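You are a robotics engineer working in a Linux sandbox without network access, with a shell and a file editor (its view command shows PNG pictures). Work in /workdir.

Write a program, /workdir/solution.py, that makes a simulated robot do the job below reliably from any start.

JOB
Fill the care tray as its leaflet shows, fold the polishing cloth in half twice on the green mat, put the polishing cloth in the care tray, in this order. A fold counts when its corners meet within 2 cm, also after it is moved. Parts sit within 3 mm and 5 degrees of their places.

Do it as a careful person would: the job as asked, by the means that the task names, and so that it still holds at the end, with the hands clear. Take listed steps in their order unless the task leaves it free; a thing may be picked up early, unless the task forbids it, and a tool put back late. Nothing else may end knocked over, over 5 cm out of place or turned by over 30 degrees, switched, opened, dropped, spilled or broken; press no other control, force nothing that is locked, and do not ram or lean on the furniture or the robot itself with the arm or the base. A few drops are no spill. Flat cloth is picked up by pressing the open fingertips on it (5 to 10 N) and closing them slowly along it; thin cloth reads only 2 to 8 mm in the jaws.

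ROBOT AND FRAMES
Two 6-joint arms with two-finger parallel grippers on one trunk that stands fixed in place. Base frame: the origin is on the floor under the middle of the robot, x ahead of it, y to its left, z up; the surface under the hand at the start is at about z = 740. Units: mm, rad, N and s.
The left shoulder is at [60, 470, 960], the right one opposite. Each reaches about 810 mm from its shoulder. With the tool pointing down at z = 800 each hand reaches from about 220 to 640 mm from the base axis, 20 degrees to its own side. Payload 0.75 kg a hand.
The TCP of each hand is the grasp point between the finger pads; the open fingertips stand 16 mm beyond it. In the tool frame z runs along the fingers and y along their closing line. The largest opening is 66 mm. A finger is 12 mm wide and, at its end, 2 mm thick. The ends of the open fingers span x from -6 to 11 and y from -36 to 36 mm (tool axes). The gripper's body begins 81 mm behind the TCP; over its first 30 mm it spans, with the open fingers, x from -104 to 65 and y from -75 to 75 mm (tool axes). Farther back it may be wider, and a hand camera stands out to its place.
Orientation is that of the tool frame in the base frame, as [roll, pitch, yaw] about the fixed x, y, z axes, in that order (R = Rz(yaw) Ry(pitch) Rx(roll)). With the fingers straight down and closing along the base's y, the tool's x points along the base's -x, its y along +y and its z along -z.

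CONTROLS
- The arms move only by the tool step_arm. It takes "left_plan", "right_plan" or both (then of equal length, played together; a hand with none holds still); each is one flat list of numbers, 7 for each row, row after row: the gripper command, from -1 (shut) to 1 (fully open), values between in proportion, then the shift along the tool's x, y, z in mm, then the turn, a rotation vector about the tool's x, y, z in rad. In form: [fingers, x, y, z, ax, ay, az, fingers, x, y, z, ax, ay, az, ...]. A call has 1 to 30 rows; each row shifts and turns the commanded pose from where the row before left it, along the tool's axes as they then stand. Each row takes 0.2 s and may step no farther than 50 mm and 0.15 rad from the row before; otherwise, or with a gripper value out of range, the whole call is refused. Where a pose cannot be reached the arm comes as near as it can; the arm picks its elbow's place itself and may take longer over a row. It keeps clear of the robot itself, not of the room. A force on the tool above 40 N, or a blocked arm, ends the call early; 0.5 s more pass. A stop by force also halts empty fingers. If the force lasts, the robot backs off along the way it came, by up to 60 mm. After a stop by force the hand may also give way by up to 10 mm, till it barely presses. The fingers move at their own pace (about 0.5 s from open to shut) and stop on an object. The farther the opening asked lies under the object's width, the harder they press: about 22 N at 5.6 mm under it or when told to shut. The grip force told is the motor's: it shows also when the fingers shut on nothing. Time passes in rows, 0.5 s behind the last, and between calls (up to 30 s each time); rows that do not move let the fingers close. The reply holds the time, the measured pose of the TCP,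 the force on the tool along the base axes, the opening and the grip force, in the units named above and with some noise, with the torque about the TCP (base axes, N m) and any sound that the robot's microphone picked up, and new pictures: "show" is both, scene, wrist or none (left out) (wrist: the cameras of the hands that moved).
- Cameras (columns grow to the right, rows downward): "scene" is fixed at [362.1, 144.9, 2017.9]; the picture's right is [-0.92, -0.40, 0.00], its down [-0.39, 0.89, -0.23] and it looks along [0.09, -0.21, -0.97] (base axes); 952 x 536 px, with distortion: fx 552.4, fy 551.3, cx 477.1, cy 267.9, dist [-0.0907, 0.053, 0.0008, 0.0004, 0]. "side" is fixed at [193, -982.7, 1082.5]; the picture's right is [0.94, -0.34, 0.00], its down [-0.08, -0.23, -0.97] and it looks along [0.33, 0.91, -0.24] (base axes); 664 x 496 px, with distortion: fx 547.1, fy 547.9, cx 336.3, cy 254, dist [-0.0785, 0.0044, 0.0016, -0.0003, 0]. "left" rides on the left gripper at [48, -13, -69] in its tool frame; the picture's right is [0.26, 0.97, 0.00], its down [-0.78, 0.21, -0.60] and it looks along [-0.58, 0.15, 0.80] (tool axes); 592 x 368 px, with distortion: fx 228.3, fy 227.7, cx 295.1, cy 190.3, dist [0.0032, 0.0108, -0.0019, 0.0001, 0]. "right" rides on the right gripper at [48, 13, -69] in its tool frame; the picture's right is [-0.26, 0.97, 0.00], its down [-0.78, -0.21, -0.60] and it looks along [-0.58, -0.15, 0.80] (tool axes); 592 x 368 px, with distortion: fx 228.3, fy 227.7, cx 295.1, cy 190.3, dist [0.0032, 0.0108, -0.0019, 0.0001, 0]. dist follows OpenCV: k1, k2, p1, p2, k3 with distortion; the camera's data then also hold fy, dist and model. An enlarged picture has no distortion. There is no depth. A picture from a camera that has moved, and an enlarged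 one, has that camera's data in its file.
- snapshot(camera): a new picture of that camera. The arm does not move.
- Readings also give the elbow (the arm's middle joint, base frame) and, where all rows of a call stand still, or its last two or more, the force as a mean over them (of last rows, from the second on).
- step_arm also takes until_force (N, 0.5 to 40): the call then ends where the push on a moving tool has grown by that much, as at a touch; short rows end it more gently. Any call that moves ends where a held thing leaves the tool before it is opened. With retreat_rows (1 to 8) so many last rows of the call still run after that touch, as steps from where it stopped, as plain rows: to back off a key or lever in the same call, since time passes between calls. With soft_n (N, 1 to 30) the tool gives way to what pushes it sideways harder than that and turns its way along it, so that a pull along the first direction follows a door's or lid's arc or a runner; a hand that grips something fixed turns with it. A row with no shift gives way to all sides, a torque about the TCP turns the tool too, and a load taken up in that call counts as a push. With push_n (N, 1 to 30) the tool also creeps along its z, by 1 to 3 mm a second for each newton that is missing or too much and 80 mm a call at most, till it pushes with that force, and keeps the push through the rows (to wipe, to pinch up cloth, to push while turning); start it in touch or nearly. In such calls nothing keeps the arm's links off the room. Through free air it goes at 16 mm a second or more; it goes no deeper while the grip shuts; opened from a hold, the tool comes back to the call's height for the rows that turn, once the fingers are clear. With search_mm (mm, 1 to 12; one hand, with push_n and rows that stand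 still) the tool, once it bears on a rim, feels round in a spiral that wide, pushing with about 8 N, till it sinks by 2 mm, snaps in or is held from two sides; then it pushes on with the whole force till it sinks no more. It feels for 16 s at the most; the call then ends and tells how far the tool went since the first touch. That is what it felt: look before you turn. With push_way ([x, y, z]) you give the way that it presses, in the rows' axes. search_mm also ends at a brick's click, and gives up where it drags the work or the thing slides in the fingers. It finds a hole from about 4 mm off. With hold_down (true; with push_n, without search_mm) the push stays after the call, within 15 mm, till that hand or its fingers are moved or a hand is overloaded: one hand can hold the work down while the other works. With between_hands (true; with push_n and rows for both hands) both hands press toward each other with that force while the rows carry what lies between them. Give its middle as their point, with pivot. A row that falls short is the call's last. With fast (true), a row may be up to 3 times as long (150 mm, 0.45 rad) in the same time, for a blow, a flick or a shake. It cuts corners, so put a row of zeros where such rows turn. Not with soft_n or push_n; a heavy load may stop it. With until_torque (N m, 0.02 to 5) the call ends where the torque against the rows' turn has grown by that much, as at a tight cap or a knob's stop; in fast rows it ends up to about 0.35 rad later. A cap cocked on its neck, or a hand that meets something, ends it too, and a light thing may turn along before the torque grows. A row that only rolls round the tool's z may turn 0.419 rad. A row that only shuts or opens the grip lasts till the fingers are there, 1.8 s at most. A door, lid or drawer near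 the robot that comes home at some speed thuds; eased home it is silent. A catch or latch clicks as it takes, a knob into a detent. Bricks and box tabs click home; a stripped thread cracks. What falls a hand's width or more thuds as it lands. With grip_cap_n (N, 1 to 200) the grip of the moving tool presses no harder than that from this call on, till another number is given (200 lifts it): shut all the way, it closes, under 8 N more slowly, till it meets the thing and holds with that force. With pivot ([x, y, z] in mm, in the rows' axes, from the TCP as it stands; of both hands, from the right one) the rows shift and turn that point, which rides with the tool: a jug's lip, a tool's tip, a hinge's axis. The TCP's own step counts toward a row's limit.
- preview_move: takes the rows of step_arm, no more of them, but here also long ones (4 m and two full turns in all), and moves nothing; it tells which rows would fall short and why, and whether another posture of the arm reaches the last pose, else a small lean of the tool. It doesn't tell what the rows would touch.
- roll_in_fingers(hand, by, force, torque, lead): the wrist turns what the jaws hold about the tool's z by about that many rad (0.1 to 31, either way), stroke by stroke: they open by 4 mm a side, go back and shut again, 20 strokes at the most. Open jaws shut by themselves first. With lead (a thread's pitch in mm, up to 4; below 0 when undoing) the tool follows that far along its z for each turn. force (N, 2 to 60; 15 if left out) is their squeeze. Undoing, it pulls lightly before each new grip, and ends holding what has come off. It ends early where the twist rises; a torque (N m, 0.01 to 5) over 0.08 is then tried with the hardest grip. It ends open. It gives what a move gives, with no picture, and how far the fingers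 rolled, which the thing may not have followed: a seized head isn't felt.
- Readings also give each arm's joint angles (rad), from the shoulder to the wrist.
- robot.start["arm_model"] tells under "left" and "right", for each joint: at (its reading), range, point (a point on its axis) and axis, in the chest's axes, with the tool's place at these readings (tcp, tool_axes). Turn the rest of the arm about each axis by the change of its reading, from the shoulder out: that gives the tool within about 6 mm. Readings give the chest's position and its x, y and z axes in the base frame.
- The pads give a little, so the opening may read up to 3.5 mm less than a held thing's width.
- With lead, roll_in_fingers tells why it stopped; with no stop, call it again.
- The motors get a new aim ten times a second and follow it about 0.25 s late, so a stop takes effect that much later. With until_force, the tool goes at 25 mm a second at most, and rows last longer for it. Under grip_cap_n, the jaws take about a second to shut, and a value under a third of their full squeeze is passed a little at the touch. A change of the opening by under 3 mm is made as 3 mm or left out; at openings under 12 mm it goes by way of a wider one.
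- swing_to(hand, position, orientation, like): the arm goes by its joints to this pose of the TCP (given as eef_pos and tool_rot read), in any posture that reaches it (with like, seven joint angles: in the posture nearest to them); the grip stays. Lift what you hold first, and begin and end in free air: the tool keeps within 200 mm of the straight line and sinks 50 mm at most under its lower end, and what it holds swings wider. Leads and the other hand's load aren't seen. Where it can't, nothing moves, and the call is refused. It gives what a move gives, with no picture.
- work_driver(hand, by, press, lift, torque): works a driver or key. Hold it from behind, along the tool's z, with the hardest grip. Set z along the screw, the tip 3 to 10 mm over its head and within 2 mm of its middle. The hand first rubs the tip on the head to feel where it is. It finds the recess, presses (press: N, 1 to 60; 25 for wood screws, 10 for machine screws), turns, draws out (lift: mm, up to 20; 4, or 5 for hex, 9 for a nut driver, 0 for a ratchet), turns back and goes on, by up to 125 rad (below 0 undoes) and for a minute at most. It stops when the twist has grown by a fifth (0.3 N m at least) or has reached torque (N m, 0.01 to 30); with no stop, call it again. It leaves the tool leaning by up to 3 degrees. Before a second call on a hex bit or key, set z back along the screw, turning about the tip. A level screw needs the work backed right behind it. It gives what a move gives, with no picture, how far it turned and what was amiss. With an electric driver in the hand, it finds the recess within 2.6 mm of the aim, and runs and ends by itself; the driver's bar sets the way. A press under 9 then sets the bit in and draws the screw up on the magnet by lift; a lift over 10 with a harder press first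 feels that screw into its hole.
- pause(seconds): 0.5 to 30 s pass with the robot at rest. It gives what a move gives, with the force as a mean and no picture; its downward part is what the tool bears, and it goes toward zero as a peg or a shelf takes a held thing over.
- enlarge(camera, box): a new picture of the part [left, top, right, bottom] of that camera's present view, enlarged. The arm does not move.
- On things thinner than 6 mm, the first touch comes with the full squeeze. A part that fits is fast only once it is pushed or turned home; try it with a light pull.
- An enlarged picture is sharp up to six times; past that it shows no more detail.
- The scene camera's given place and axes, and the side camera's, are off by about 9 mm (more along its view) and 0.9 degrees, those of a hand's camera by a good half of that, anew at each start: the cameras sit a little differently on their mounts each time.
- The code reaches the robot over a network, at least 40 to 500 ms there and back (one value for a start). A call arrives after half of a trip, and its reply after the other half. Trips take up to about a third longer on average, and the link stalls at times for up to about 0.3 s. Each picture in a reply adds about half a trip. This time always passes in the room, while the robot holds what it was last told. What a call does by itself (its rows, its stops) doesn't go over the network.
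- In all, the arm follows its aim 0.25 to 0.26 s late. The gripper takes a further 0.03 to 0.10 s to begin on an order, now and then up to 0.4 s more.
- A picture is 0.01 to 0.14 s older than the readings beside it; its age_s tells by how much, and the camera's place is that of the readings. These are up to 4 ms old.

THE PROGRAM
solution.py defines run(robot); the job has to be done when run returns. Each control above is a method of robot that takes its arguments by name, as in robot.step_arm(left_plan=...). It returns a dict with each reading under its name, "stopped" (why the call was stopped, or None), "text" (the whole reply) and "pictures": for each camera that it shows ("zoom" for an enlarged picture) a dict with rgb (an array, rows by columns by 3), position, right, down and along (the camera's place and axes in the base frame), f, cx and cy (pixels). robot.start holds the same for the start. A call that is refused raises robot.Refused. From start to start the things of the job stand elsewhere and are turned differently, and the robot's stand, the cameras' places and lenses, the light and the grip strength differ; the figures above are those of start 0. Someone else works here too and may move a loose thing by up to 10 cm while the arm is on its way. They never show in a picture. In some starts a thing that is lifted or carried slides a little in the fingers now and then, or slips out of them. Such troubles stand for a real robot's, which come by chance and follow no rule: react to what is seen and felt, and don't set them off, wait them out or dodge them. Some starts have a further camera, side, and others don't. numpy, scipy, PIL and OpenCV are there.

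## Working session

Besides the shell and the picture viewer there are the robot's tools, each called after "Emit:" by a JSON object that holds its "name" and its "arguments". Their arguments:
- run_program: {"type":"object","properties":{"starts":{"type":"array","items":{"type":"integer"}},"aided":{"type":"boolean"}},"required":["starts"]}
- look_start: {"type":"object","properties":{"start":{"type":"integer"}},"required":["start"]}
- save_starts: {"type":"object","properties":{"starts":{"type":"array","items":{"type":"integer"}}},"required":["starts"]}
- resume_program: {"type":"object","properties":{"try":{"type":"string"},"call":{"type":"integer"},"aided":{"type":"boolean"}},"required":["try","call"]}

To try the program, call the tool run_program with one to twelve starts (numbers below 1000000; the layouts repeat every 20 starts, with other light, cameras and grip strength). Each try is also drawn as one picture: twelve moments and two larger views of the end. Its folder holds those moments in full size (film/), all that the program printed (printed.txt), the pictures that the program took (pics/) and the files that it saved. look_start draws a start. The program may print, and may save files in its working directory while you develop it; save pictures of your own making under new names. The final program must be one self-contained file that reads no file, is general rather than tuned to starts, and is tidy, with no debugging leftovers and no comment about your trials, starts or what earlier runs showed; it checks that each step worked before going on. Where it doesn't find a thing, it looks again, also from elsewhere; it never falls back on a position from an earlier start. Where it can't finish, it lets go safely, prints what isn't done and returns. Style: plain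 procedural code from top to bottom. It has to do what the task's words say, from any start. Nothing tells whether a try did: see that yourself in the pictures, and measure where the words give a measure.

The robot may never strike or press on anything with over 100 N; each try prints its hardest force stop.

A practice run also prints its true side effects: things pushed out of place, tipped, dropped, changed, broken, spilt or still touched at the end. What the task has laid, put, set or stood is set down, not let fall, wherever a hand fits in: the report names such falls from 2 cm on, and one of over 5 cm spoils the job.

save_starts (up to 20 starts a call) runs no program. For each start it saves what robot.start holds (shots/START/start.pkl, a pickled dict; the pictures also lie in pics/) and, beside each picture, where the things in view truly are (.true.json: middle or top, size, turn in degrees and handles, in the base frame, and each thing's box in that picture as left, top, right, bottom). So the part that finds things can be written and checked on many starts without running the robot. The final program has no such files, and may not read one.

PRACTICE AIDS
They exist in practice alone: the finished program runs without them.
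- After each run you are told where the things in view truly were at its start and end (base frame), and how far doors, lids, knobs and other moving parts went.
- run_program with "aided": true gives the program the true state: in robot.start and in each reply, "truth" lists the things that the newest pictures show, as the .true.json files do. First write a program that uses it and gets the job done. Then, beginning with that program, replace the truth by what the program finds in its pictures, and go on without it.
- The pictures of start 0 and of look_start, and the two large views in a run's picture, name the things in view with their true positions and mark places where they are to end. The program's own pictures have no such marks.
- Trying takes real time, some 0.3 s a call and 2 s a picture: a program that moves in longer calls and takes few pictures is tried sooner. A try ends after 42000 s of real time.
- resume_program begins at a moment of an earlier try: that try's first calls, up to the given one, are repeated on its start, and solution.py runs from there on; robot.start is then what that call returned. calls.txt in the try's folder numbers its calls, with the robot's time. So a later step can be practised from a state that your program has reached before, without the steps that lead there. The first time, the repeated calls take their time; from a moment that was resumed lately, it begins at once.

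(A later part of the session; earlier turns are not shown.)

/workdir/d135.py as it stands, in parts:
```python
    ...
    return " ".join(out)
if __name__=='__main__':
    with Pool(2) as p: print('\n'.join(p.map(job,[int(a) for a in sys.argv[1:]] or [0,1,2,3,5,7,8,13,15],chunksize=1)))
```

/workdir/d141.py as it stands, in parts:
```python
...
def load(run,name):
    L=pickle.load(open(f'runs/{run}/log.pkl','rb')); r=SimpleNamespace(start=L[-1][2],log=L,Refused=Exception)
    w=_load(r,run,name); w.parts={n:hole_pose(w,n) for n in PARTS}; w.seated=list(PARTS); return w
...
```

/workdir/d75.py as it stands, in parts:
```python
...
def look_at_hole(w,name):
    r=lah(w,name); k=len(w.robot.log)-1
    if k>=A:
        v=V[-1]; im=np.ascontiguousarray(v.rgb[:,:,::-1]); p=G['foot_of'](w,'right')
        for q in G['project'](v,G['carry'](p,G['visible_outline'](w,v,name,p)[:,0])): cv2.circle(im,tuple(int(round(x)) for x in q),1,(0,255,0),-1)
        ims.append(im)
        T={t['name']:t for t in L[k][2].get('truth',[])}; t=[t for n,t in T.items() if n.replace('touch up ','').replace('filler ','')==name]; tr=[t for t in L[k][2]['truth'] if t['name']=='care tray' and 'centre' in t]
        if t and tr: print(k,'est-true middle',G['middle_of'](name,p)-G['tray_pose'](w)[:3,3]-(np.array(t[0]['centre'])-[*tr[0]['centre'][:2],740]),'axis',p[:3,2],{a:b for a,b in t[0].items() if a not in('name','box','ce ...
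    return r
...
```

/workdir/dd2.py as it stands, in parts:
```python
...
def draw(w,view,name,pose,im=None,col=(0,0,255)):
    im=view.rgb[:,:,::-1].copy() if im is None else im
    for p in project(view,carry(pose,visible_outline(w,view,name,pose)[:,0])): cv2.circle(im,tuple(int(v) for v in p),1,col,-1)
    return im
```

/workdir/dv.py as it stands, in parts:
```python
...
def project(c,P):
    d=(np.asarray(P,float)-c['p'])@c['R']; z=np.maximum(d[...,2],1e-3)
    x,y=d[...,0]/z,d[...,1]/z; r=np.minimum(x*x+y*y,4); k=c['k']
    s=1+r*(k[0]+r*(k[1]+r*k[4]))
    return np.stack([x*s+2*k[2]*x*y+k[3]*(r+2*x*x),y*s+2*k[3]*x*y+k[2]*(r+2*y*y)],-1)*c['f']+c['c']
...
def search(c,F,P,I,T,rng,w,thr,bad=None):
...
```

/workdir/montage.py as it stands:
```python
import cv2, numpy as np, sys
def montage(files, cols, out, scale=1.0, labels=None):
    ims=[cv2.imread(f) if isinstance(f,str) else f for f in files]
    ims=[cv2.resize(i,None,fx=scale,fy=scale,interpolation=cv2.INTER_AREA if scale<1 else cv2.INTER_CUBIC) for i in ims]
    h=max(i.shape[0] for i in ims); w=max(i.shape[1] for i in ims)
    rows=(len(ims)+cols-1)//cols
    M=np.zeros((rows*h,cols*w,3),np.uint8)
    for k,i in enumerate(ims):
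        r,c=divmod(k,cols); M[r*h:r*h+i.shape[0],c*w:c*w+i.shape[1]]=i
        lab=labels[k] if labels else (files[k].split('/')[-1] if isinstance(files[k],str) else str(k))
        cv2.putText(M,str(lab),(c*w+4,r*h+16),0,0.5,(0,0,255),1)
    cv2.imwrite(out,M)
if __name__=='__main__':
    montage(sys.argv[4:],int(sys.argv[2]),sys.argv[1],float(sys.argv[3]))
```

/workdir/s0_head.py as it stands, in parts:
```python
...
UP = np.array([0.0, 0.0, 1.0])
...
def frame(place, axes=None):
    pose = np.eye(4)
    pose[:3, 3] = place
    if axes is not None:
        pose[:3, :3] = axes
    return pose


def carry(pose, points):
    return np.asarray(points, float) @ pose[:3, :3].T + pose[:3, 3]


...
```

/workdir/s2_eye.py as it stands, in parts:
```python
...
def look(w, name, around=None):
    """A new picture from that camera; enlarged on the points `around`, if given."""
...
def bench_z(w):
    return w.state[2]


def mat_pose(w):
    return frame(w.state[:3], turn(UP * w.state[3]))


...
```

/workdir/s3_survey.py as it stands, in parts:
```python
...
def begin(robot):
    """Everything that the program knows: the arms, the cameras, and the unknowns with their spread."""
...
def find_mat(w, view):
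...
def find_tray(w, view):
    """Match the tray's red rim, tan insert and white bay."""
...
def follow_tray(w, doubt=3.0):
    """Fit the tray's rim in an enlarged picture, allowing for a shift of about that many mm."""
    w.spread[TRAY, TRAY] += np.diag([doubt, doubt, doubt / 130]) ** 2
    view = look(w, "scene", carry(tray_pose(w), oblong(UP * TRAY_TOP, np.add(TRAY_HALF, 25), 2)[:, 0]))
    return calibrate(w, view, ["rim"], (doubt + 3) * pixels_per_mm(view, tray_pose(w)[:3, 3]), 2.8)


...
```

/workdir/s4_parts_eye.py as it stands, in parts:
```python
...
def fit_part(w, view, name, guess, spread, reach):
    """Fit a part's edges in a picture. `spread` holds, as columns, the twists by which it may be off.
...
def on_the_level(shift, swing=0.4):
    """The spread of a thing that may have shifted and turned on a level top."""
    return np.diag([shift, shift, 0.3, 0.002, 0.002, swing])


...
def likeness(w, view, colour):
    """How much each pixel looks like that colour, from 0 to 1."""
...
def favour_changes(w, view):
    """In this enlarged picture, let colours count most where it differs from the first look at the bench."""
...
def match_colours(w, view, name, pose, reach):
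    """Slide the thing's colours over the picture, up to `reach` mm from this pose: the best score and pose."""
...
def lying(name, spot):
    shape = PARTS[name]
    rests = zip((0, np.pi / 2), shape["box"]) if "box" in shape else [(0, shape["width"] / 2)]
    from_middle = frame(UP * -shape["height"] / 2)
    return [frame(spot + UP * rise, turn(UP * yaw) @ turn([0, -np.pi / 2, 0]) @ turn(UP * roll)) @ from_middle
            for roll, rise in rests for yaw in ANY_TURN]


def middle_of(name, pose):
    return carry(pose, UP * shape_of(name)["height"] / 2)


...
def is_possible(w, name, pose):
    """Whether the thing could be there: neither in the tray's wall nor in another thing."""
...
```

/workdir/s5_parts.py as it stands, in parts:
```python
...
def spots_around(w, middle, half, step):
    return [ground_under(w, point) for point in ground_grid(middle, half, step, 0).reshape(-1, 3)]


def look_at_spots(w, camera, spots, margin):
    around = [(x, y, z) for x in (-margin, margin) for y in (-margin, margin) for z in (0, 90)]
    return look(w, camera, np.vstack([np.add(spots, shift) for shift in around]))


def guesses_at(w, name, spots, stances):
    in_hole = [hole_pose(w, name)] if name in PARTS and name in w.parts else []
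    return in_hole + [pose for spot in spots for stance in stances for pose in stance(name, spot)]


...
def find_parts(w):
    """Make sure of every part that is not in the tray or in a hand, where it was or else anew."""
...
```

View /tmp/m.png

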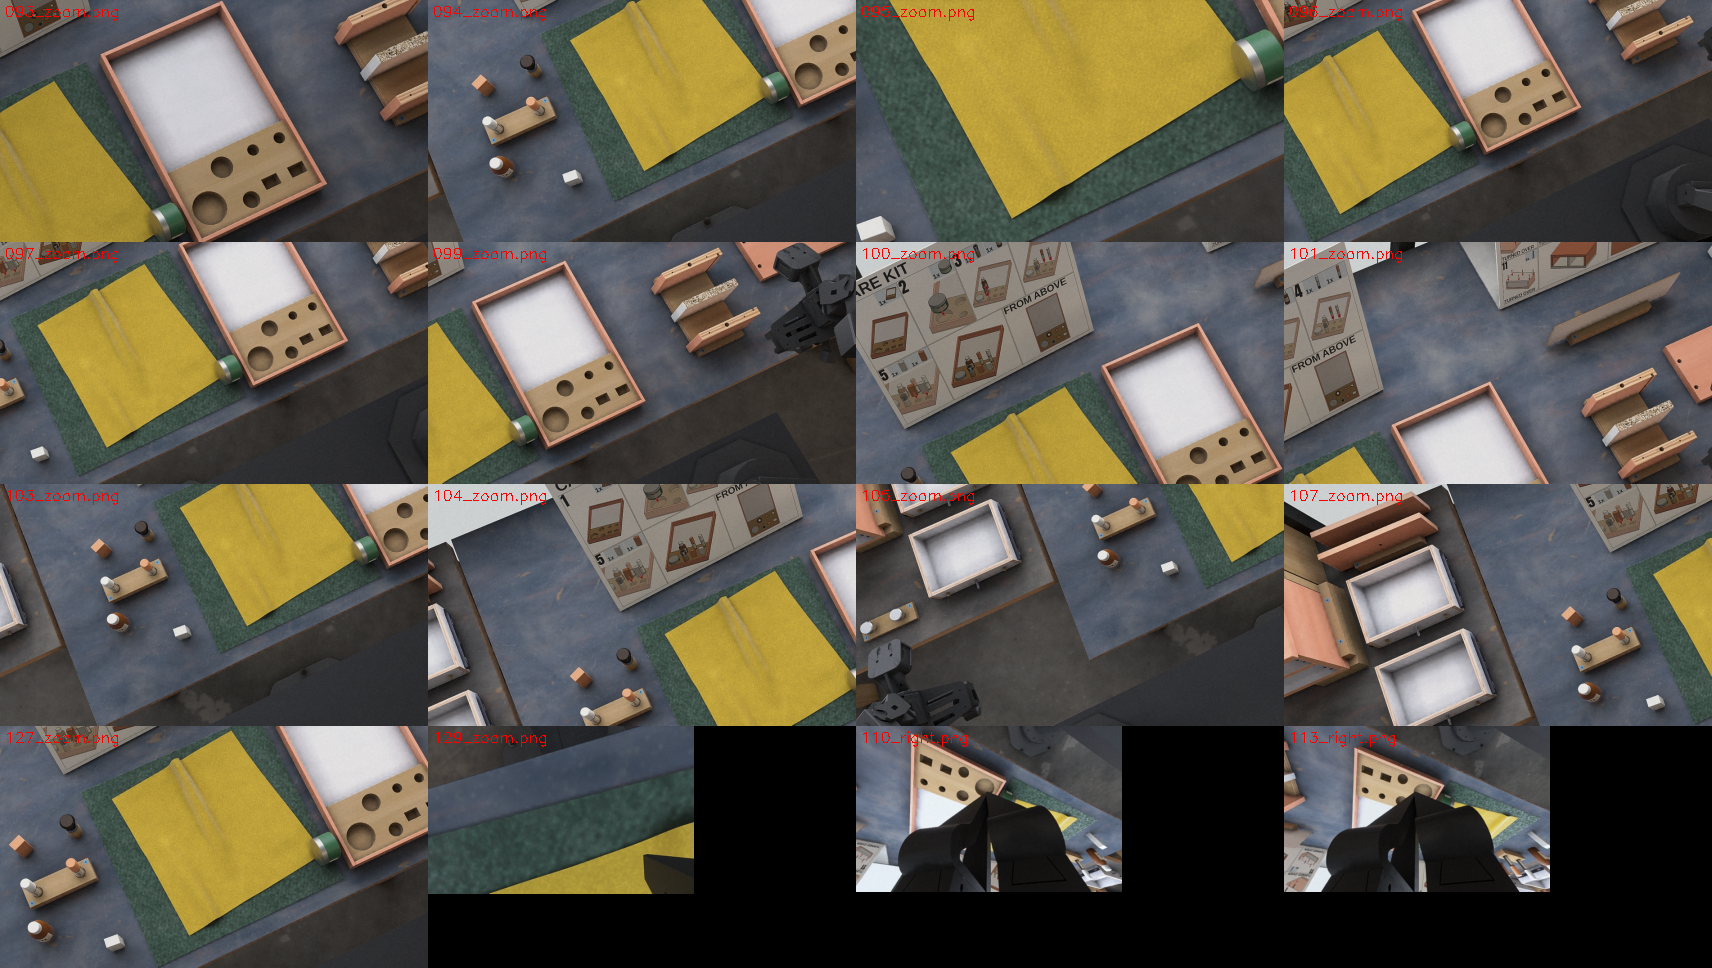

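```bash
cd /workdir && cat s3_survey.py; cat dd2.py; cat r2.py; cat runs/142_start802/pics/096_zoom.json; sed -n 1,100p s0_head.py
```

```text
# ---------------------------------------------------------------- finding the bench

def begin(robot):
    """Everything that the program knows: the arms, the cameras, and the unknowns with their spread."""
    start = robot.start
    w = SimpleNamespace(
        robot=robot, reading=start, arms={hand: make_arm(start, hand) for hand in HANDS},
        lenses={name: make_view(start["pictures"][name], name) for name in ("scene",) + HANDS},
        casts={},                   # each camera's colour of the mat
        first_look=None,            # the scene before anything was moved
        state=np.zeros(UNKNOWNS),
        parts={},                   # the pose of each thing that is not in a hand
        taken_from={},              # where each part was last taken
        seated=[],                  # the parts that sit in their holes
        misses=[],                  # where a hand has gone for a part in vain
        pinched_far=[],             # the hands that have pinched the flat cloth beyond its middle
        lower_edge=np.zeros(3),     # a point of the edge onto which the second fold was laid,
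        lower_corner=np.zeros(3),   # the far end of that edge,
        leftward=np.zeros(3),       # the way across the cloth from there,
        overhang=0.0)               # and how far the upper layers jut out over that edge
    joint_spread = np.radians([1.2, 1.0, 1.0, 2.0, 2.0, 2.0, 0.4, 0.4, 0.4])
    arm_spread = np.r_[joint_spread, [1.5] * 6, np.radians([0.5] * 3), SLACK_SPREAD]
    w.spread = np.diag(np.r_[40, 40, 2, 0.1, 40, 40, 0.1, [8] * 3, np.radians([0.8] * 3), arm_spread, arm_spread] ** 2)
    w.state[2] = BENCH_Z
    for hand in HANDS:
        w.arms[hand].lens = np.linalg.inv(read_pose(w, hand)) @ w.lenses[hand].told
    return w


def ground_grid(middle, half, step, height):
    """Points of a level grid: rows run along x, columns along y."""
    xs, ys = (np.arange(-half[k], half[k] + step / 2, step) + middle[k] for k in (0, 1))
    return np.stack(np.broadcast_arrays(xs[:, None], ys[None], float(height)), -1)


def colours_at(view, points):
    """Log colours at these points; NaN where they are hidden or out of the picture."""
    return sample(np.where(view.hidden[..., None], np.float32(np.nan), view.log), project(view, points))


def against_mat(w, view, points):
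    """The log red, green and blue at these points, balanced so that the mat would be grey."""
    return np.moveaxis(colours_at(view, points) - w.casts[view.name][[1, 0, 2]] * [1, 0, 1], -1, 0)


def is_cloth(w, view, points):
    red, green, blue = against_mat(w, view, points)
    return (green - blue > 0.38) & (np.abs(red - green - 0.31) < 0.2)


def largest_patch(mask):
    labels, count = ndimage.label(mask)
    return labels == 1 + np.bincount(labels.ravel())[1:].argmax() if count else mask


def find_mat(w, view):
    grid = ground_grid((500, 0), (400, 700), 4, bench_z(w))
    colours = colours_at(view, grid)
    red, green, blue = np.moveaxis(ndimage.uniform_filter(np.nan_to_num(colours), (3, 3, 1)), -1, 0)
    patch = 2 * green - red - blue > 0.17
    patch = largest_patch(ndimage.binary_opening(ndimage.binary_closing(patch, iterations=2), iterations=5))
    if patch.sum() * 16 < 2.8 * np.prod(MAT_HALF):
        return False
    middle, _, angle = cv2.minAreaRect(grid[patch][:, :2].astype(np.float32))
    w.state[[0, 1, 3]] = *middle, wrap(np.radians(angle), np.pi / 2)
    found = calibrate(w, view, ["mat"], 8)
    learn_cast(w, view)
    return found


def find_tray(w, view):
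    """Match the tray's red rim, tan insert and white bay."""
    step, best = 4, (0, None, None)
    grid = ground_grid((480, -250), (450, 650), step, bench_z(w) + INSERT_TOP)
    red, green, blue = np.nan_to_num(against_mat(w, view, grid))
    tan = (red - blue > 0.32) & (red - green < 0.43) & (green - blue < 0.4)
    white = (np.abs(red - blue - 0.1) < 0.16) & (green > np.median(green[green > 0]) + 0.5)
    seen = np.stack([red - green > 0.4, tan, white], -1).astype(np.float32)
    local = ground_grid((0, 0), (200, 200), step, 0)
    for yaw in np.radians(np.arange(-180, 180, 5)):
        x, y, _ = np.moveaxis(local @ turn(UP * yaw), -1, 0)
        inset = np.minimum(TRAY_HALF[0] - np.abs(x), TRAY_HALF[1] - np.abs(y))
        zones = np.stack([(inset > -3) & (inset < 9), (inset > 9) & (x < -50), (inset > 14) & (x > -40)], -1)
        match = cv2.matchTemplate(seen, (zones / zones.sum((0, 1))).astype(np.float32), cv2.TM_CCORR)
        if match.max() > best[0]:
            best = match.max(), np.add(np.unravel_index(match.argmax(), match.shape), len(local) // 2), yaw
    if best[0] < 1.7:
        return False
    before = w.state.copy(), w.spread.copy()
    w.state[4:7] = *grid[tuple(best[1])][:2], best[2]
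    w.spread[TRAY], w.spread[:, TRAY] = 0, 0
    if follow_tray(w, 8.0):
        return True
    w.state, w.spread = before
    return False


def follow_tray(w, doubt=3.0):
    """Fit the tray's rim in an enlarged picture, allowing for a shift of about that many mm."""
    w.spread[TRAY, TRAY] += np.diag([doubt, doubt, doubt / 130]) ** 2
    view = look(w, "scene", carry(tray_pose(w), oblong(UP * TRAY_TOP, np.add(TRAY_HALF, 25), 2)[:, 0]))
    return calibrate(w, view, ["rim"], (doubt + 3) * pixels_per_mm(view, tray_pose(w)[:3, 3]), 2.8)


def track_tray(w):
    """Make sure of the tray where it was, or else find it anew."""
    before = w.state[4:6].copy()
    followed = follow_tray(w)
    return followed and np.linalg.norm(w.state[4:6] - before) < 2.5 or find_tray(w, look(w, "scene")) or followed


def go_high(w, hand, goal, height=170.0, stride=40.0):
    """Go to a pose by way of free air above the things on the bench."""
    here, level = true_pose(w, hand), bench_z(w) + height
    path = [shifted(pose, UP * (level - pose[2, 3])) for pose in (here, goal) if pose[2, 3] < level - 5]
    return glide(w, {hand: path + [goal]}, stride)


def calibrate_arm(w, hand):
    """Look at the fingertips over the cloth, then at the mat and tray from several postures."""
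    side = SIDE[hand]

    def over_mat(x, y, height, yaw, lean, side_lean=0):
        axes = hand_axes(*np.radians([-side * yaw, lean, side * side_lean]))
        return frame(carry(mat_pose(w), (x, side * y, height)), axes)

    for x, y, lean in [(-80, 40, 12), (-60, 60, 22), (-110, 20, 25), (-90, 80, 30), (-100, 0, 35)]:
        if within_reach(w, hand, over_mat(x, y, 90, 35, lean)):
            go_high(w, hand, over_mat(x, y, 90, 35, lean))
            if find_lens(w, hand):
                break
    else:
        raise Stuck(f"the {hand} fingertips could not be made out")
    postures = [(-170, 90, 150, 0, 0), (-140, 40, 110, 50, 15), (-170, 110, 210, -20, 10, 10),
                (-110, 200, 150, 80, 0), (-190, 260, 170, 25, -5, -10), (-60, 300, 160, 120, -5),
                (-40, 200, 170, 35, 22), (-200, 330, 150, 55, 8), (-150, 230, 150, -15, 0), (-10, 330, 190, 75, 5, -15)]
    fitted = 0
    for posture in postures:
        if within_reach(w, hand, over_mat(*posture)):
            go_high(w, hand, over_mat(*posture), 140)
            kinds = ["mat", "holes"] if hand == "right" and fitted >= 2 else ["mat"]
            view = look(w, hand)
            fitted += calibrate(w, view, kinds, [36, 14, 8, 5][min(fitted, 3)])
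            if fitted == 2:
                learn_cast(w, view)
    if fitted < 4:
        raise Stuck(f"the {hand} camera could not make out the mat")


def survey(w):
    glide(w, {hand: [park_pose(w, hand)] for hand in HANDS}, 45, {hand: OPEN for hand in HANDS})
    for finder, thing in ((find_mat, "green mat"), (find_tray, "care tray")):
        for attempt in range(4):
            if finder(w, look(w, "scene")):
                break
            aside = np.array([-40.0, 40.0, 20.0]) * (attempt + 1)
            glide(w, {hand: [shifted(park_pose(w, hand), aside * [1, SIDE[hand], 1])] for hand in HANDS})
        else:
            raise Stuck(f"the {thing} was not found")
    w.first_look = look(w, "scene")
    for hand in HANDS:
        calibrate_arm(w, hand)
        go_high(w, hand, park_pose(w, hand))


import pickle,glob,sys,numpy as np,cv2
from montage import montage
np.set_printoptions(precision=2,suppress=True,linewidth=200)
exec(''.join(open(f).read() for f in sorted(glob.glob('s[0-8]_*.py'))))

_make_view = make_view
def make_view(picture, name):
    v = _make_view(picture, name); v.rgb = np.ascontiguousarray(picture["rgb"][:, :, :3]); return v
note=print; _state=lambda *a:''
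def unpack(r):
    r=dict(r); r['pictures']={c:dict(p,rgb=cv2.imdecode(p['png'],1)[:,:,::-1]) for c,p in r['pictures'].items()}; return r
def world(d,ck):
    L=pickle.load(open(f'runs/{d}/log.pkl','rb')); w=SimpleNamespace(**pickle.load(open(f'runs/{d}/ckpt_{ck}.pkl','rb'))); w.reading=[r for n,kw,r in L[:w.calls0+1] if 'left_eef_pos' in r][-1]; [vars(v).setdefault('size',np.array(v.hidden.shape[::-1])) for v in w.lenses.values()]; return L,w
def at(w,L,k):
    "make the next look() return call k"
    w.reading=[r for n,kw,r in L[:k] if 'left_eef_pos' in r][-1]; w.robot=SimpleNamespace(enlarge=lambda **kw:unpack(L[k][2]),snapshot=lambda **kw:unpack(L[k][2]),log=[])
def truth(r): return {t['name'].replace('touch up ','').replace('filler ','')+('_top' if 'top' in t else ''):t for t in r.get('truth',[])}
def draw(w,view,name,pose,im=None,col=(0,0,255)):
    im=view.rgb[:,:,::-1].copy() if im is None else im
    for p in project(view,carry(pose,visible_outline(w,view,name,pose)[:,0])): cv2.circle(im,tuple(int(v) for v in p),1,col,-1)
    return im

# parts only, with drops made on purpose to test the recovery
_begin, _persist, _play, _take = begin, persist, play, take
def begin(robot):
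    w = _begin(robot); m = _truth(robot.start).get('green mat_top'); w.true_mat = m['top'] if m else None; w.step_no = 0
    w.rng = np.random.default_rng(int(abs(robot.start['right_eef_pos'][0]) * 1000 + abs(robot.start['left_eef_pos'][2]) * 10)); w.fresh = None; w.dropped = []
    return w
def persist(w, step, *arguments, **kw):
    if step in (change_cloth, square_cloth): return
    _persist(w, step, *arguments, **kw); w.step_no += 1; _save(w, f'step{w.step_no}')
def take(w, hand, name, held):
    _take(w, hand, name, held); w.fresh = hand
def play(w, tracks, gaps=None, **options):
    hand, w.fresh = getattr(w, 'fresh', None), None
    if hand in tracks and w.arms[hand].holds and len(tracks[hand]) > 9 and len(w.dropped) < 6 and w.dropped.count(w.arms[hand].holds) < 2 and w.rng.random() < 0.36:
        n = int(w.rng.integers(4, min(13, len(tracks[hand]) - 4))); w.dropped.append(w.arms[hand].holds)
        note('DROP', w.arms[hand].holds, hand, 'row', n, (tracks[hand][n + 1] @ w.arms[hand].held)[:3, 3].round(), len(w.robot.log))
        track = tracks[hand][:n + 3]
        return _play(w, {hand: track + track[-1:] * 4}, {hand: [0] * (n - 1) + [min(OPEN, w.arms[hand].load + 9)] * 4 + [0] * 4})
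    return _play(w, tracks, gaps, **options)
{"position": [150.2, 84.6, 1981.4], "right": [-0.44, -0.898, 0.0], "down": [-0.8748, 0.4286, -0.2258], "along": [0.2028, -0.0994, -0.9742], "f": 1432.1, "cx": 212.3, "cy": 303.1, "age_s": 0.054}"""Fill the care tray, fold the polishing cloth twice and lay it in the tray.

Lengths are in mm. A pose is a 4 x 4 matrix in the base frame. A hand's pose is that of its
tip frame: the tool's axes, with the origin midway between the two fingertips.
"""
import re
from types import SimpleNamespace

import cv2
import numpy as np
from scipy import ndimage
from scipy.spatial import cKDTree
from scipy.spatial.transform import Rotation

HANDS = ("left", "right")
SIDE = {"left": 1, "right": -1}
UP = np.array([0.0, 0.0, 1.0])
ANY_TURN = np.radians(np.arange(0, 360, 15))

# The robot.
TIP = np.array([3.8, 0.0, 16.0])            # the tip frame's origin, from the TCP
OPEN = 66.0
TRUNK_FRONT = 190.0                         # a wrist has to stay ahead of this
HAND_BODY = [((-30, 30), (-75, 75), (-97, -108)),               # x, y and z ranges of the fingers' rail,
             ((38, 66), (-32, 32), (-76, -100)),                # the camera
             ((-110, -30), (-40, 40), (-112, -123))]            # and the motor
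FINGER = [(0, -5, 5, 0, 2), (-43, -22, 15, 4.5, 23), (-52, -26, 21, 5, 27),     # sections: z, x range, y range
          (-64, -30, 24, 6, 27), (-97, -25, 15, 8, 27)]
MOVING_JOINTS = [0, 1, 3, 4, 5, 6]
FRICTION = np.radians([0.14, 0.05, 0.42, 0.18, 0.22, 0.18])     # how far a joint trails its aim,
LOAD_FRICTION = np.radians([0.0, 0.48, 0.0, 0.0, 0.0, 0.0])     # how much more for a lever of 300 mm,
DROOP = np.radians([0.0, 0.62, 0.53, 0.4, 0.4, 0.0])            # and its sag for that lever

# The bench. Heights count from the bench top, places in the tray from the tray's middle.
BENCH_Z = 740.0
MAT_HALF, MAT_TOP, CLOTH_TOP = (175.0, 180.0), 2.0, 3.6
TRAY_HALF, TRAY_TOP, TRAY_FLOOR, TRAY_WALL = (165.0, 106.0), 30.0, 4.0, 6.0
INSERT_TOP, INSERT_END, HOLE_DEPTH = 22.0, -48.0, 16.0
BAY_MIDDLE = 56.0
CLEARANCE = 0.7

# The cloth.
CLOTH_SIZE = 288.0
ENDS = {"left": [0, 3], "right": [1, 2]}    # the near and the far corner on each side
PINCH_INSET = 22.0                          # how far inside its side edges the flat cloth is pinched
PINCH_AHEAD = 2.3                           # and how far beyond its middle, as the fingers close toward the robot
PINCH_OPENINGS = (38.5, 41.0, 46.0)
LAYER = 0.7                                 # the thickness of a layer of cloth under a fingertip
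SCOOP_DEPTHS = {2: 35.5, 4: 38.0}           # how far inside their edge so many layers are pinned for a scoop
SCOOP_OPENING = 52.0
TIP_CLEAR = 6.0                             # a fingertip that high over the mat is off the cloth
NEAREST_CREASE = 322.0                      # the first crease lies at least that far ahead of the robot
FIRST_FOLD = [                              # the hands' way over the mat: x, height, tilt in degrees, slack
    (10, 155, 0, 0), (0, 125, 10, 0), (-60, 75, 26, 0), (-110, 30, 32, 0), (-145, 12, 32, 0), (-145, 12, 32, 4),
    (-150, 130, 0, -10)]

# The parts, in the leaflet's order. Round ones are stacks of (colour, from height, to height,
# lower radius, upper radius); the sticks are boxes. "hole" is the place shown on the leaflet,
# "width" what goes into that hole, and "grips" the heights at which the fingertips may hold.
PARTS = {
    "polish tin": dict(hole=(-121, 66), width=50, height=36, grips=(31,), stack=[
        ("green", 0, 26, 25, 25), ("grey", 26, 35, 25.5, 25.5), ("white", 35, 35.1, 25.5, 25.5)]),
    "wax brush": dict(hole=(-136, 4), width=24, height=82, grips=(34, 50), stack=[
        ("wood", 0, 30, 10.8, 12), ("wood", 30, 44, 12, 11), ("grey", 44, 56, 11, 11),
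        ("black", 56, 76, 10, 13.3), ("black", 76, 82, 13.3, 10.5)]),
    "oil bottle": dict(hole=(-73, 20), width=32, height=88.4, grips=(42, 54), stack=[
        ("amber", 0, 3, 14.5, 16), ("amber", 3, 60, 16, 16), ("amber", 60, 72, 16, 9.5),
        ("white", 72, 87.4, 9.7, 9.7), ("white", 87.4, 88.4, 9.7, 8.7)]),
    "beech pen": dict(hole=(-69, -35), width=16, height=96, grips=(48, 74), stack=[
        ("labelled", 0, 62, 8, 8), ("beech", 62, 94.5, 8.5, 8.5), ("beech", 94.5, 96, 8.5, 7.6)]),
    "white pen": dict(hole=(-69, -80), width=16, height=96, grips=(48, 74), stack=[
        ("labelled", 0, 62, 8, 8), ("white", 62, 94.5, 8.5, 8.5), ("white", 94.5, 96, 8.5, 7.6)]),
    "beech stick": dict(hole=(-124, -36), box=(8, 12), width=24, height=60, grips=(40, 51), colour="beech"),
    "white stick": dict(hole=(-124, -80), box=(8, 12), width=24, height=60, grips=(40, 51), colour="white"),
}
STAND = dict(box=(20, 60), height=22, colour="wood")

# Colours as (brightness, red over green, blue over green) in logs, against the mat, and their spread.
COLOURS = {
    "white": ((0.38, 0.24, 0.07), (0.2, 0.05, 0.06)), "beech": ((0.16, 0.56, -0.19), (0.26, 0.085, 0.08)),
    "amber": ((-0.25, 0.64, -0.25), (0.2, 0.11, 0.18)), "wood": ((0.1, 0.4, -0.17), (0.26, 0.045, 0.06)),
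    "black": ((-0.36, 0.32, 0.05), (0.25, 0.05, 0.06)), "green": ((-0.28, -0.11, -0.05), (0.18, 0.1, 0.07)),
}

# Where the unknowns lie in the vector that the pictures refine. The first four are the mat's x, y, z and yaw.
TRAY, SCENE = slice(4, 7), slice(7, 13)
ARM = {"left": slice(13, 37), "right": slice(37, 61)}
UNKNOWNS = 61
SLACK_SPREAD = np.r_[[0.5] * 3, np.radians([0.12] * 3)]


class Stuck(Exception):
    """The job cannot go on."""


class Setback(Exception):
    """A step did not work: lift the hands, look again and repeat it."""


# ---------------------------------------------------------------- geometry
```

```bash
cd /workdir && grep -H "slipped\|left the" runs/1[0-4]*/printed.txt | grep -v "^runs/1\(2[7-9]\|3[0-2]\)" | sed 's/runs\///; s/\/printed.txt:Trying again: the//' | awk '!s[$1]++' | tr '\n' ';' | cut -c1-3500; echo; grep -l DROP runs/*/notes.txt | cut -d/ -f2 | while read d; do [ -f runs/$d/log.pkl ] && echo -n "$d "; done; df -h /workdir | tail -1
```

```text
104_start463 polish tin slipped out of the right hand.;104_start465 oil bottle slipped out of the left hand.;105_start460 oil bottle slipped out of the left hand.;105_start465 oil bottle slipped out of the left hand.;105_start481 polish tin slipped out of the left hand.;105_start482 polish tin slipped out of the right hand.;105_start483 polish tin slipped out of the right hand.;105_start487 polish tin slipped out of the left hand.;105_start488 wax brush slipped out of the right hand.;105_start493 wax brush slipped out of the left hand.;106_start460 oil bottle slipped out of the left hand.;106_start483 polish tin slipped out of the right hand.;106_start487 polish tin slipped out of the left hand.;106_start493 wax brush slipped out of the left hand.;108_start501 polish tin slipped out of the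 left hand.;108_start503 white stick slipped out of the left hand.;116_start518 oil bottle slipped out of the right hand.;121_start550 white stick slipped out of the left hand.;126_start606 polish tin slipped out of the left hand.;133_start725 polish tin slipped out of the right hand.;133_start730 polish tin slipped out of the right hand.;136_start781 polish tin slipped out of the left hand.;136_start784 oil bottle slipped out of the left hand.;137_start801 oil bottle slipped out of the left hand.;138_start787 polish tin slipped out of the right hand.;138_start789 polish tin slipped out of the left hand.;142_start802 polish tin slipped out of the right hand.;142_start807 polish tin slipped out of the left hand.;

/dev/vda        252G   45G   37G  55% /
```

Emit:
{"name": "save_starts", "arguments": {"starts": [802]}}

```text
shots/802: start.pkl, pics/000_scene.true.json, pics/000_right.true.json, pics/000_left.true.json, pics/000_side.true.json
```

```bash
cd /workdir && sed -n 1,70p s2_eye.py; sed -n 99,215p s2_eye.py; grep -n "def call" -A22 s1_arm.py; grep -n "def check_grip" -A22 s1_arm.py; cat runs/142_start802/pics/002_scene.json
```

```text
# ---------------------------------------------------------------- cameras

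def make_view(picture, name):
    """A picture with its lens, in log colours. Its pose has the axes right, down and along."""
    axes = squared_up(np.array([picture["right"], picture["down"], picture["along"]]).T)
    rgb = np.ascontiguousarray(picture["rgb"][:, :, :3])
    log = np.log(cv2.GaussianBlur(rgb.astype(np.float32), (0, 0), 0.7) + 12)
    red, green, blue = np.moveaxis(log, -1, 0)
    return SimpleNamespace(
        name=name, told=frame(picture["position"], axes), pose=None, joints=None,
        focal=np.array([picture["f"], picture.get("fy", picture["f"])]),
        centre=np.array([picture["cx"], picture["cy"]]), dist=np.array(picture.get("dist", np.zeros(5)), float),
        size=np.array(rgb.shape[1::-1]), hidden=np.zeros(rgb.shape[:2], bool),
        log=log, tint=np.stack([0.6 * green, red - green, blue - green], -1), likeness={})


def project(view, points):
    local = (np.asarray(points, float) - view.pose[:3, 3]) @ view.pose[:3, :3]
    x, y = np.moveaxis(local[..., :2] / np.maximum(local[..., 2:], 1e-3), -1, 0)
    k1, k2, p1, p2, k3 = view.dist
    r = np.minimum(x * x + y * y, 4)
    stretch = 1 + r * (k1 + r * (k2 + r * k3))
    bent = [x * stretch + 2 * p1 * x * y + p2 * (r + 2 * x * x), y * stretch + 2 * p2 * x * y + p1 * (r + 2 * y * y)]
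    return np.stack(bent, -1) * view.focal + view.centre


def sample(image, pixels):
    """The image's values at these pixels; NaN outside it."""
    flat = np.clip(pixels, -9, 9999).astype(np.float32).reshape(-1, 2)
    padded = np.resize(flat, (len(flat) // 1000 + 1, 1000, 2))
    values = cv2.remap(image.astype(np.float32, copy=False), padded, None, cv2.INTER_LINEAR,
                       borderMode=cv2.BORDER_CONSTANT, borderValue=(np.nan,) * 4)
    return values.reshape((-1,) + image.shape[2:])[:len(flat)].reshape(pixels.shape[:-1] + image.shape[2:])


def hide(view, points, margin=2):
    """Mark the pixels that a convex body with these corners covers."""
    depth = (points - view.pose[:3, 3]) @ view.pose[:3, 2] - 5
    near, far = points[depth < 0], points[depth >= 0]
    if len(far) < 3:
        return
    share = depth[depth >= 0, None] / (depth[depth >= 0, None] - depth[depth < 0])
    cut = (far[:, None] + share[..., None] * (near - far[:, None])).reshape(-1, 3)
    outline = cv2.convexHull(np.clip(project(view, np.vstack([far, cut])), -2e4, 2e4).round().astype(np.int32))
    mask = cv2.fillConvexPoly(np.zeros(view.hidden.shape, np.uint8), outline, 1)
    view.hidden |= cv2.dilate(mask, np.ones((2 * margin + 1,) * 2, np.uint8)) > 0


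def finger_blocks(gap):
    """The corners of the convex pieces of both fingers, in the tip frame."""
    rings = [np.array([(x, gap / 2 + y, z) for x in ranges[:2] for y in ranges[2:]]) for z, *ranges in FINGER]
    return [np.vstack(pair) * [1, side, 1] for side in (1, -1) for pair in zip(rings, rings[1:])]


def place_view(w, view):
    if view.name == "scene":
        view.pose = nudged(view.told, w.state[SCENE])
    else:
        view.pose = true_pose(w, view.name, view.joints) @ w.arms[view.name].lens


def loosen(w, hand, kept):
    """Keep only this share of the arm's passing error, which the model of its joints leaves out."""
    slack = np.arange(UNKNOWNS)[ARM[hand]][18:]
    w.state[slack] *= kept
    w.spread[slack] *= kept
    w.spread[:, slack] *= kept
    w.spread[slack, slack] += (1 - kept ** 2) * SLACK_SPREAD ** 2


# ---------------------------------------------------------------- edges
# An outline is an array of rows: a point on an edge, the way along the edge, the way inward.

def straight(start, end, inward, count):
    start, end = np.array(start, float), np.array(end, float)
    points = start + (end - start) * ((np.arange(count) + 1) / (count + 1))[:, None]
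    return np.stack(np.broadcast_arrays(points, unit(end - start), np.array(inward, float)), 1)


def oblong(middle, half, count):
    corners = np.array(middle, float) + np.array([(1, 1, 0), (-1, 1, 0), (-1, -1, 0), (1, -1, 0)]) * [*half, 0]
    sides = zip(corners, np.roll(corners, -1, 0))
    return np.vstack([straight(a, b, np.cross(UP, unit(b - a)), count) for a, b in sides])


def ring(middle, radius, count):
    outward = np.array([heading(angle) for angle in np.arange(count) * 2 * np.pi / count])
    return np.stack([middle + radius * outward, np.cross(UP, outward), -outward], 1)


def carry_outline(pose, outline):
    return outline @ pose[:3, :3].T + np.array([1, 0, 0])[:, None] * pose[:3, 3]


def find_edges(view, shade, outline, reach, least):
    """Search across an outline for the largest rise of `shade` toward its inside.

    A shade of several channels is searched for the largest change. Returns the pixels found,
    the normals there, and which rows were found and which could be seen at all."""
    points = outline[:, 0]
    pixels = project(view, points)
    along = unit(project(view, points + 0.1 * outline[:, 1]) - pixels)
    normals = along[:, ::-1] * [-1, 1]
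    normals *= np.sign(((project(view, points + 0.1 * outline[:, 2]) - pixels) * normals).sum(1))[:, None]
    width = 4 + int(min(reach, 16) / 4)
    offsets = np.arange(-int(2 * reach) - width, int(2 * reach) + width + 1) / 2
    line = pixels[:, None] + offsets[:, None] * normals[:, None]
    masked = np.where(view.hidden.reshape(view.hidden.shape + (1,) * (shade.ndim - 2)), np.float32(np.nan), shade)
    profile = sum(sample(masked, line + k * along[:, None]) for k in (-1, 0, 1)) / 3
    taps = np.arange(-width, width + 1)
    kernel = taps * np.exp(-2.0 * (taps / width) ** 2)
    rise = np.lib.stride_tricks.sliding_window_view(profile, len(kernel), axis=1) @ (kernel / kernel[taps > 0].sum())
    rise = np.nan_to_num(np.linalg.norm(rise, axis=2) if rise.ndim == 3 else rise, nan=-9)
    rows, best = np.arange(len(points)), np.clip(rise.argmax(1), 1, rise.shape[1] - 2)
    before, peak, after = (rise[rows, best + k] for k in (-1, 0, 1))
    visible = (rise[:, rise.shape[1] // 2] > -9) & ((points - view.pose[:3, 3]) @ view.pose[:3, 2] > 20)
    found = (peak > least) & (peak >= np.maximum(before, after)) & (np.minimum(before, after) > -9)
    across = offsets[best + width] + 0.25 * (before - after) / np.minimum(before - 2 * peak + after, -1e-9) * found
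    return pixels + across[:, None] * normals, normals, found, visible


def edge_slopes(view, points, normals):
    """How many pixels an edge moves across itself for each mm that its point moves."""
    pixels = project(view, points)
    return np.stack([((project(view, points + 0.1 * axis) - pixels) * normals).sum(1) for axis in np.eye(3)], 1) * 10


def twist_slopes(slopes, points, origin):
    return np.hstack([slopes, np.cross(points - origin, slopes)])


def robust_step(slopes, misses, scale, stiffness, offset):
    """One Gauss-Newton step that gives little weight to large misses, and the new stiffness."""
    weights = 1 / (1 + (misses / scale) ** 2) ** 2 / max(scale, 0.8) ** 2
    stiffer = stiffness + slopes.T @ (slopes * weights[:, None])
    return np.linalg.solve(stiffer, slopes.T @ (weights * misses) - stiffness @ offset), stiffer


def reaches(first):
    """Search widths in pixels, shrinking from the first one."""
    return [first * 0.6 ** k for k in range(12) if first * 0.6 ** k > 3] + [3, 2]


# ---------------------------------------------------------------- calibration on mat and tray

def bench_z(w):
    return w.state[2]


def mat_pose(w):
    return frame(w.state[:3], turn(UP * w.state[3]))


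def tray_pose(w):
    return frame([*w.state[4:6], bench_z(w)], turn(UP * w.state[6]))


def hole_pose(w, name):
    """The pose of that part when it sits in its hole."""
    return tray_pose(w) @ frame((*PARTS[name]["hole"], INSERT_TOP - HOLE_DEPTH))


def hole_outline(name):
    part = PARTS[name]
    middle = np.array([*part["hole"], INSERT_TOP])
    if "box" in part:
        return oblong(middle, np.add(part["box"], CLEARANCE), 6)
    return ring(middle, part["width"] / 2 + CLEARANCE, 12 + round(part["width"] / 2))


def rim_outline(eye):
    """Where the tray's red walls end, for a camera at `eye` in the tray's frame."""
    foot, top = (oblong(UP * height, TRAY_HALF, 30) for height in (0, TRAY_TOP))
    inner = oblong(UP * TRAY_TOP, np.subtract(TRAY_HALF, TRAY_WALL), 30) * [[1], [1], [-1]]
    facing = ((eye - top[:, 0]) * top[:, 2]).sum(1) < 0
    return np.vstack([foot[facing], inner[facing], top[~facing]])


def landmark_edges(w, view, kind, reach):
    """The found edges of the mat, the tray's rim or its empty holes: points, pixels, normals, number in sight."""
    red, green, blue = np.moveaxis(view.log, -1, 0)
    if kind == "mat":
        outline = carry_outline(mat_pose(w), oblong(UP * MAT_TOP, MAT_HALF, 60))
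        outline = outline[unit(view.pose[:3, 3] - outline[:, 0])[:, 2] > 0.42]
        shade = np.where(red - blue > 0.25, np.float32(np.nan), green - 0.3 * red - 0.7 * blue)
    elif kind == "rim":
        outline = carry_outline(tray_pose(w), rim_outline(carry(np.linalg.inv(tray_pose(w)), view.pose[:3, 3])))
99:def call(w, control, **arguments):
100-    reply = getattr(w.robot, control)(**arguments)
101-    if "left_eef_pos" in reply:
102-        w.reading = reply
103-    return reply
104-
105-
106-def aim_of(arm, joints, lead):
107-    """The TCP pose to ask for so that the soft joints come to rest at these angles."""
108-    return chain(arm, joints + lead - DROOP * levers(*chain(arm, joints)))[0] @ frame(-TIP)
109-
110-
111-def friction(arm, joints):
112-    return FRICTION + LOAD_FRICTION * np.abs(levers(*chain(arm, joints)))
113-
114-
115-def joints_for(w, hand, pose, near):
116-    return solve_joints(w.arms[hand], pose, near, lambda angles: true_pose(w, hand, angles))
117-
118-
119-def plan_rows(w, hand, poses, gaps, presses):
120-    """Rows that lead the tip through these true poses; for each, the joints' aim and their run one way.
121-
148:def check_grip(w, hand):
149-    arm = w.arms[hand]
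150-    if w.reading[hand + "_finger_gap"] < 0.4 * arm.load:
151-        name, arm.holds, arm.load = arm.holds, None, 0.0
152-        if name:
153-            w.parts[name] = frame([*(true_pose(w, hand) @ arm.held)[:2, 3], bench_z(w)])
154-        raise Setback(f"the {name or 'cloth'} slipped out of the {hand} hand")
155-
156-
157-def play(w, tracks, gaps=None, **options):
158-    """Move through the poses of each hand's track, one a row. Returns whether a touch ended the move.
159-
160-    A call that presses begins with a few still rows, in which the push builds up."""
161-    count, done, presses = len(next(iter(tracks.values()))), 0, "push_n" in options
162-    gaps = {hand: np.broadcast_to((gaps or {}).get(hand, w.arms[hand].gap), count) for hand in tracks}
163-    while done < count:
164-        size = count - done if count - done <= 30 else min(30, (count - done + 1) // 2)
165-        rows = ([done] * 4 * presses + list(range(done, done + size)))[:30]
166-        plans = {hand: plan_rows(w, hand, [track[k] for k in rows], gaps[hand][rows], presses)
167-                 for hand, track in tracks.items()}
168-        reply = call(w, "step_arm", show="none", **{hand + "_plan": plans[hand][0] for hand in plans}, **options)
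169-        stopped, short = reply["stopped"], re.search(r"out of reach.*?row (\d+)", reply["text"])
170-        row = re.search(r"row (\d+)", stopped or "") or short
{"position": [150.2, 84.6, 1981.4], "right": [-0.44, -0.898, 0.0], "down": [-0.8748, 0.4286, -0.2258], "along": [0.2028, -0.0994, -0.9742], "f": 578.1, "cx": 477.1, "cy": 267.9, "fy": 576.9, "dist": [-0.0907, 0.053, 0.0008, 0.0004, 0], "model": "radial", "age_s": 0.084}
```

```bash
cd /workdir && cat > d142.py <<'E'
import dd2,json
from dd2 import *
def pic(run,f):
    p=json.load(open(f'runs/{run}/pics/{f}.json')); p['rgb']=cv2.imread(f'runs/{run}/pics/{f}.png')[:,:,::-1]; return {'pictures':{'zoom' if 'zoom' in f else f[4:]:p}}
def feed(w,run,*files):
    files=list(files); nxt=lambda **kw: pic(run,files.pop(0)); w.robot=SimpleNamespace(enlarge=nxt,snapshot=nxt,log=[])
def w802():
    R='142_start802'
    w=begin(SimpleNamespace(start=pickle.load(open('shots/802/start.pkl','rb'))))
    feed(w,R,'002_scene','003_scene','004_zoom','005_scene','064_zoom','065_zoom')
    find_mat(w,look(w,'scene')); find_tray(w,look(w,'scene')); w.first_look=look(w,'scene'); follow_tray(w); find_parts(w); return w,R
if __name__=='__main__':
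    w,R=w802(); print(w.state[:7]); name='polish tin'
    true=carry(mat_pose(w),np.array([355,-185,767.])-[470,-15,740]); print('true middle',true)
    w.parts[name]=frame([*true[:2],bench_z(w)]); ims=[]
    for f in ('096_zoom','097_zoom'):
        feed(w,R,f); spots=spots_around(w,true,(100,100),100); v=look_at_spots(w,'scene',spots,70); favour_changes(w,v)
        s,p=search(w,v,name,guesses_at(w,name,spots,(standing,lying)),60); print(f,'search',s,None if p is None else (middle_of(name,p),p[:3,2]))
        res=[]
        for g in lying(name,true-UP*25):
            fit,e=fit_part(w,v,name,g,on_the_level(3),3); res.append((e,match_colours(w,v,name,fit,0)[0],match_colours(w,v,name,g,10)[0],is_possible(w,name,fit),fit))
        res.sort(key=lambda r:-r[0]); [print('  ',np.round(r[:4],2),middle_of(name,r[4]),r[4][:3,2]) for r in res[:4]]
        c=project(v,true).astype(int); crop=lambda im: cv2.resize(im[c[1]-70:c[1]+70,c[0]-70:c[0]+70],None,fx=3,fy=3,interpolation=cv2.INTER_NEAREST)
        g=lambda a: np.repeat((a*255).clip(0,255).astype(np.uint8)[...,None],3,2)
        ims.append(np.hstack([crop(v.rgb[:,:,::-1]),crop(draw(w,v,name,res[0][4])),crop(g(v.likeness['green'])),crop(g(v.change))]))
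    cv2.imwrite('/tmp/m.png',np.vstack(ims))
E
python3 d142.py
```

```text
   seen stand 0.71 
   seen white stick 0.82 
   seen beech stick 0.85 
   seen white pen 0.83 
   seen beech pen 0.66 
   seen oil bottle 0.73 
   seen wax brush 0.7 
   seen polish tin 0.63 
[ 471.12  -19.05  738.92   -0.01  465.3  -325.06   -0.01]
true middle [ 353.77 -187.44  765.92]
096_zoom search 0.35504941331915374 (array([ 309.46, -165.92,  768.02]), array([ 1.  , -0.04,  0.  ]))
   [ 0.49 -0.05  0.13  1.  ] [ 352.71 -188.34  765.92] [-0. -1. -0.]
   [0.47 0.06 0.31 1.  ] [ 352.88 -189.02  765.93] [-0.  1.  0.]
   [0.41 0.05 0.12 1.  ] [ 352.95 -188.83  765.92] [ 0.94 -0.34 -0.  ]
   [0.38 0.06 0.15 1.  ] [ 353.05 -188.99  765.93] [-0.96  0.29  0.  ]
097_zoom search 0.39021925739857394 (array([ 309.32, -166.03,  768.02]), array([ 1.  , -0.03,  0.  ]))
   [0.53 0.05 0.3  1.  ] [ 352.86 -189.38  765.93] [0.02 1.   0.  ]
   [ 0.49 -0.04  0.12  1.  ] [ 352.62 -188.78  765.91] [-0. -1. -0.]
   [0.38 0.05 0.13 1.  ] [ 352.96 -188.91  765.91] [ 0.94 -0.33 -0.  ]
   [0.37 0.05 0.15 1.  ] [ 353.19 -188.99  765.93] [-0.96  0.28  0.  ]
```

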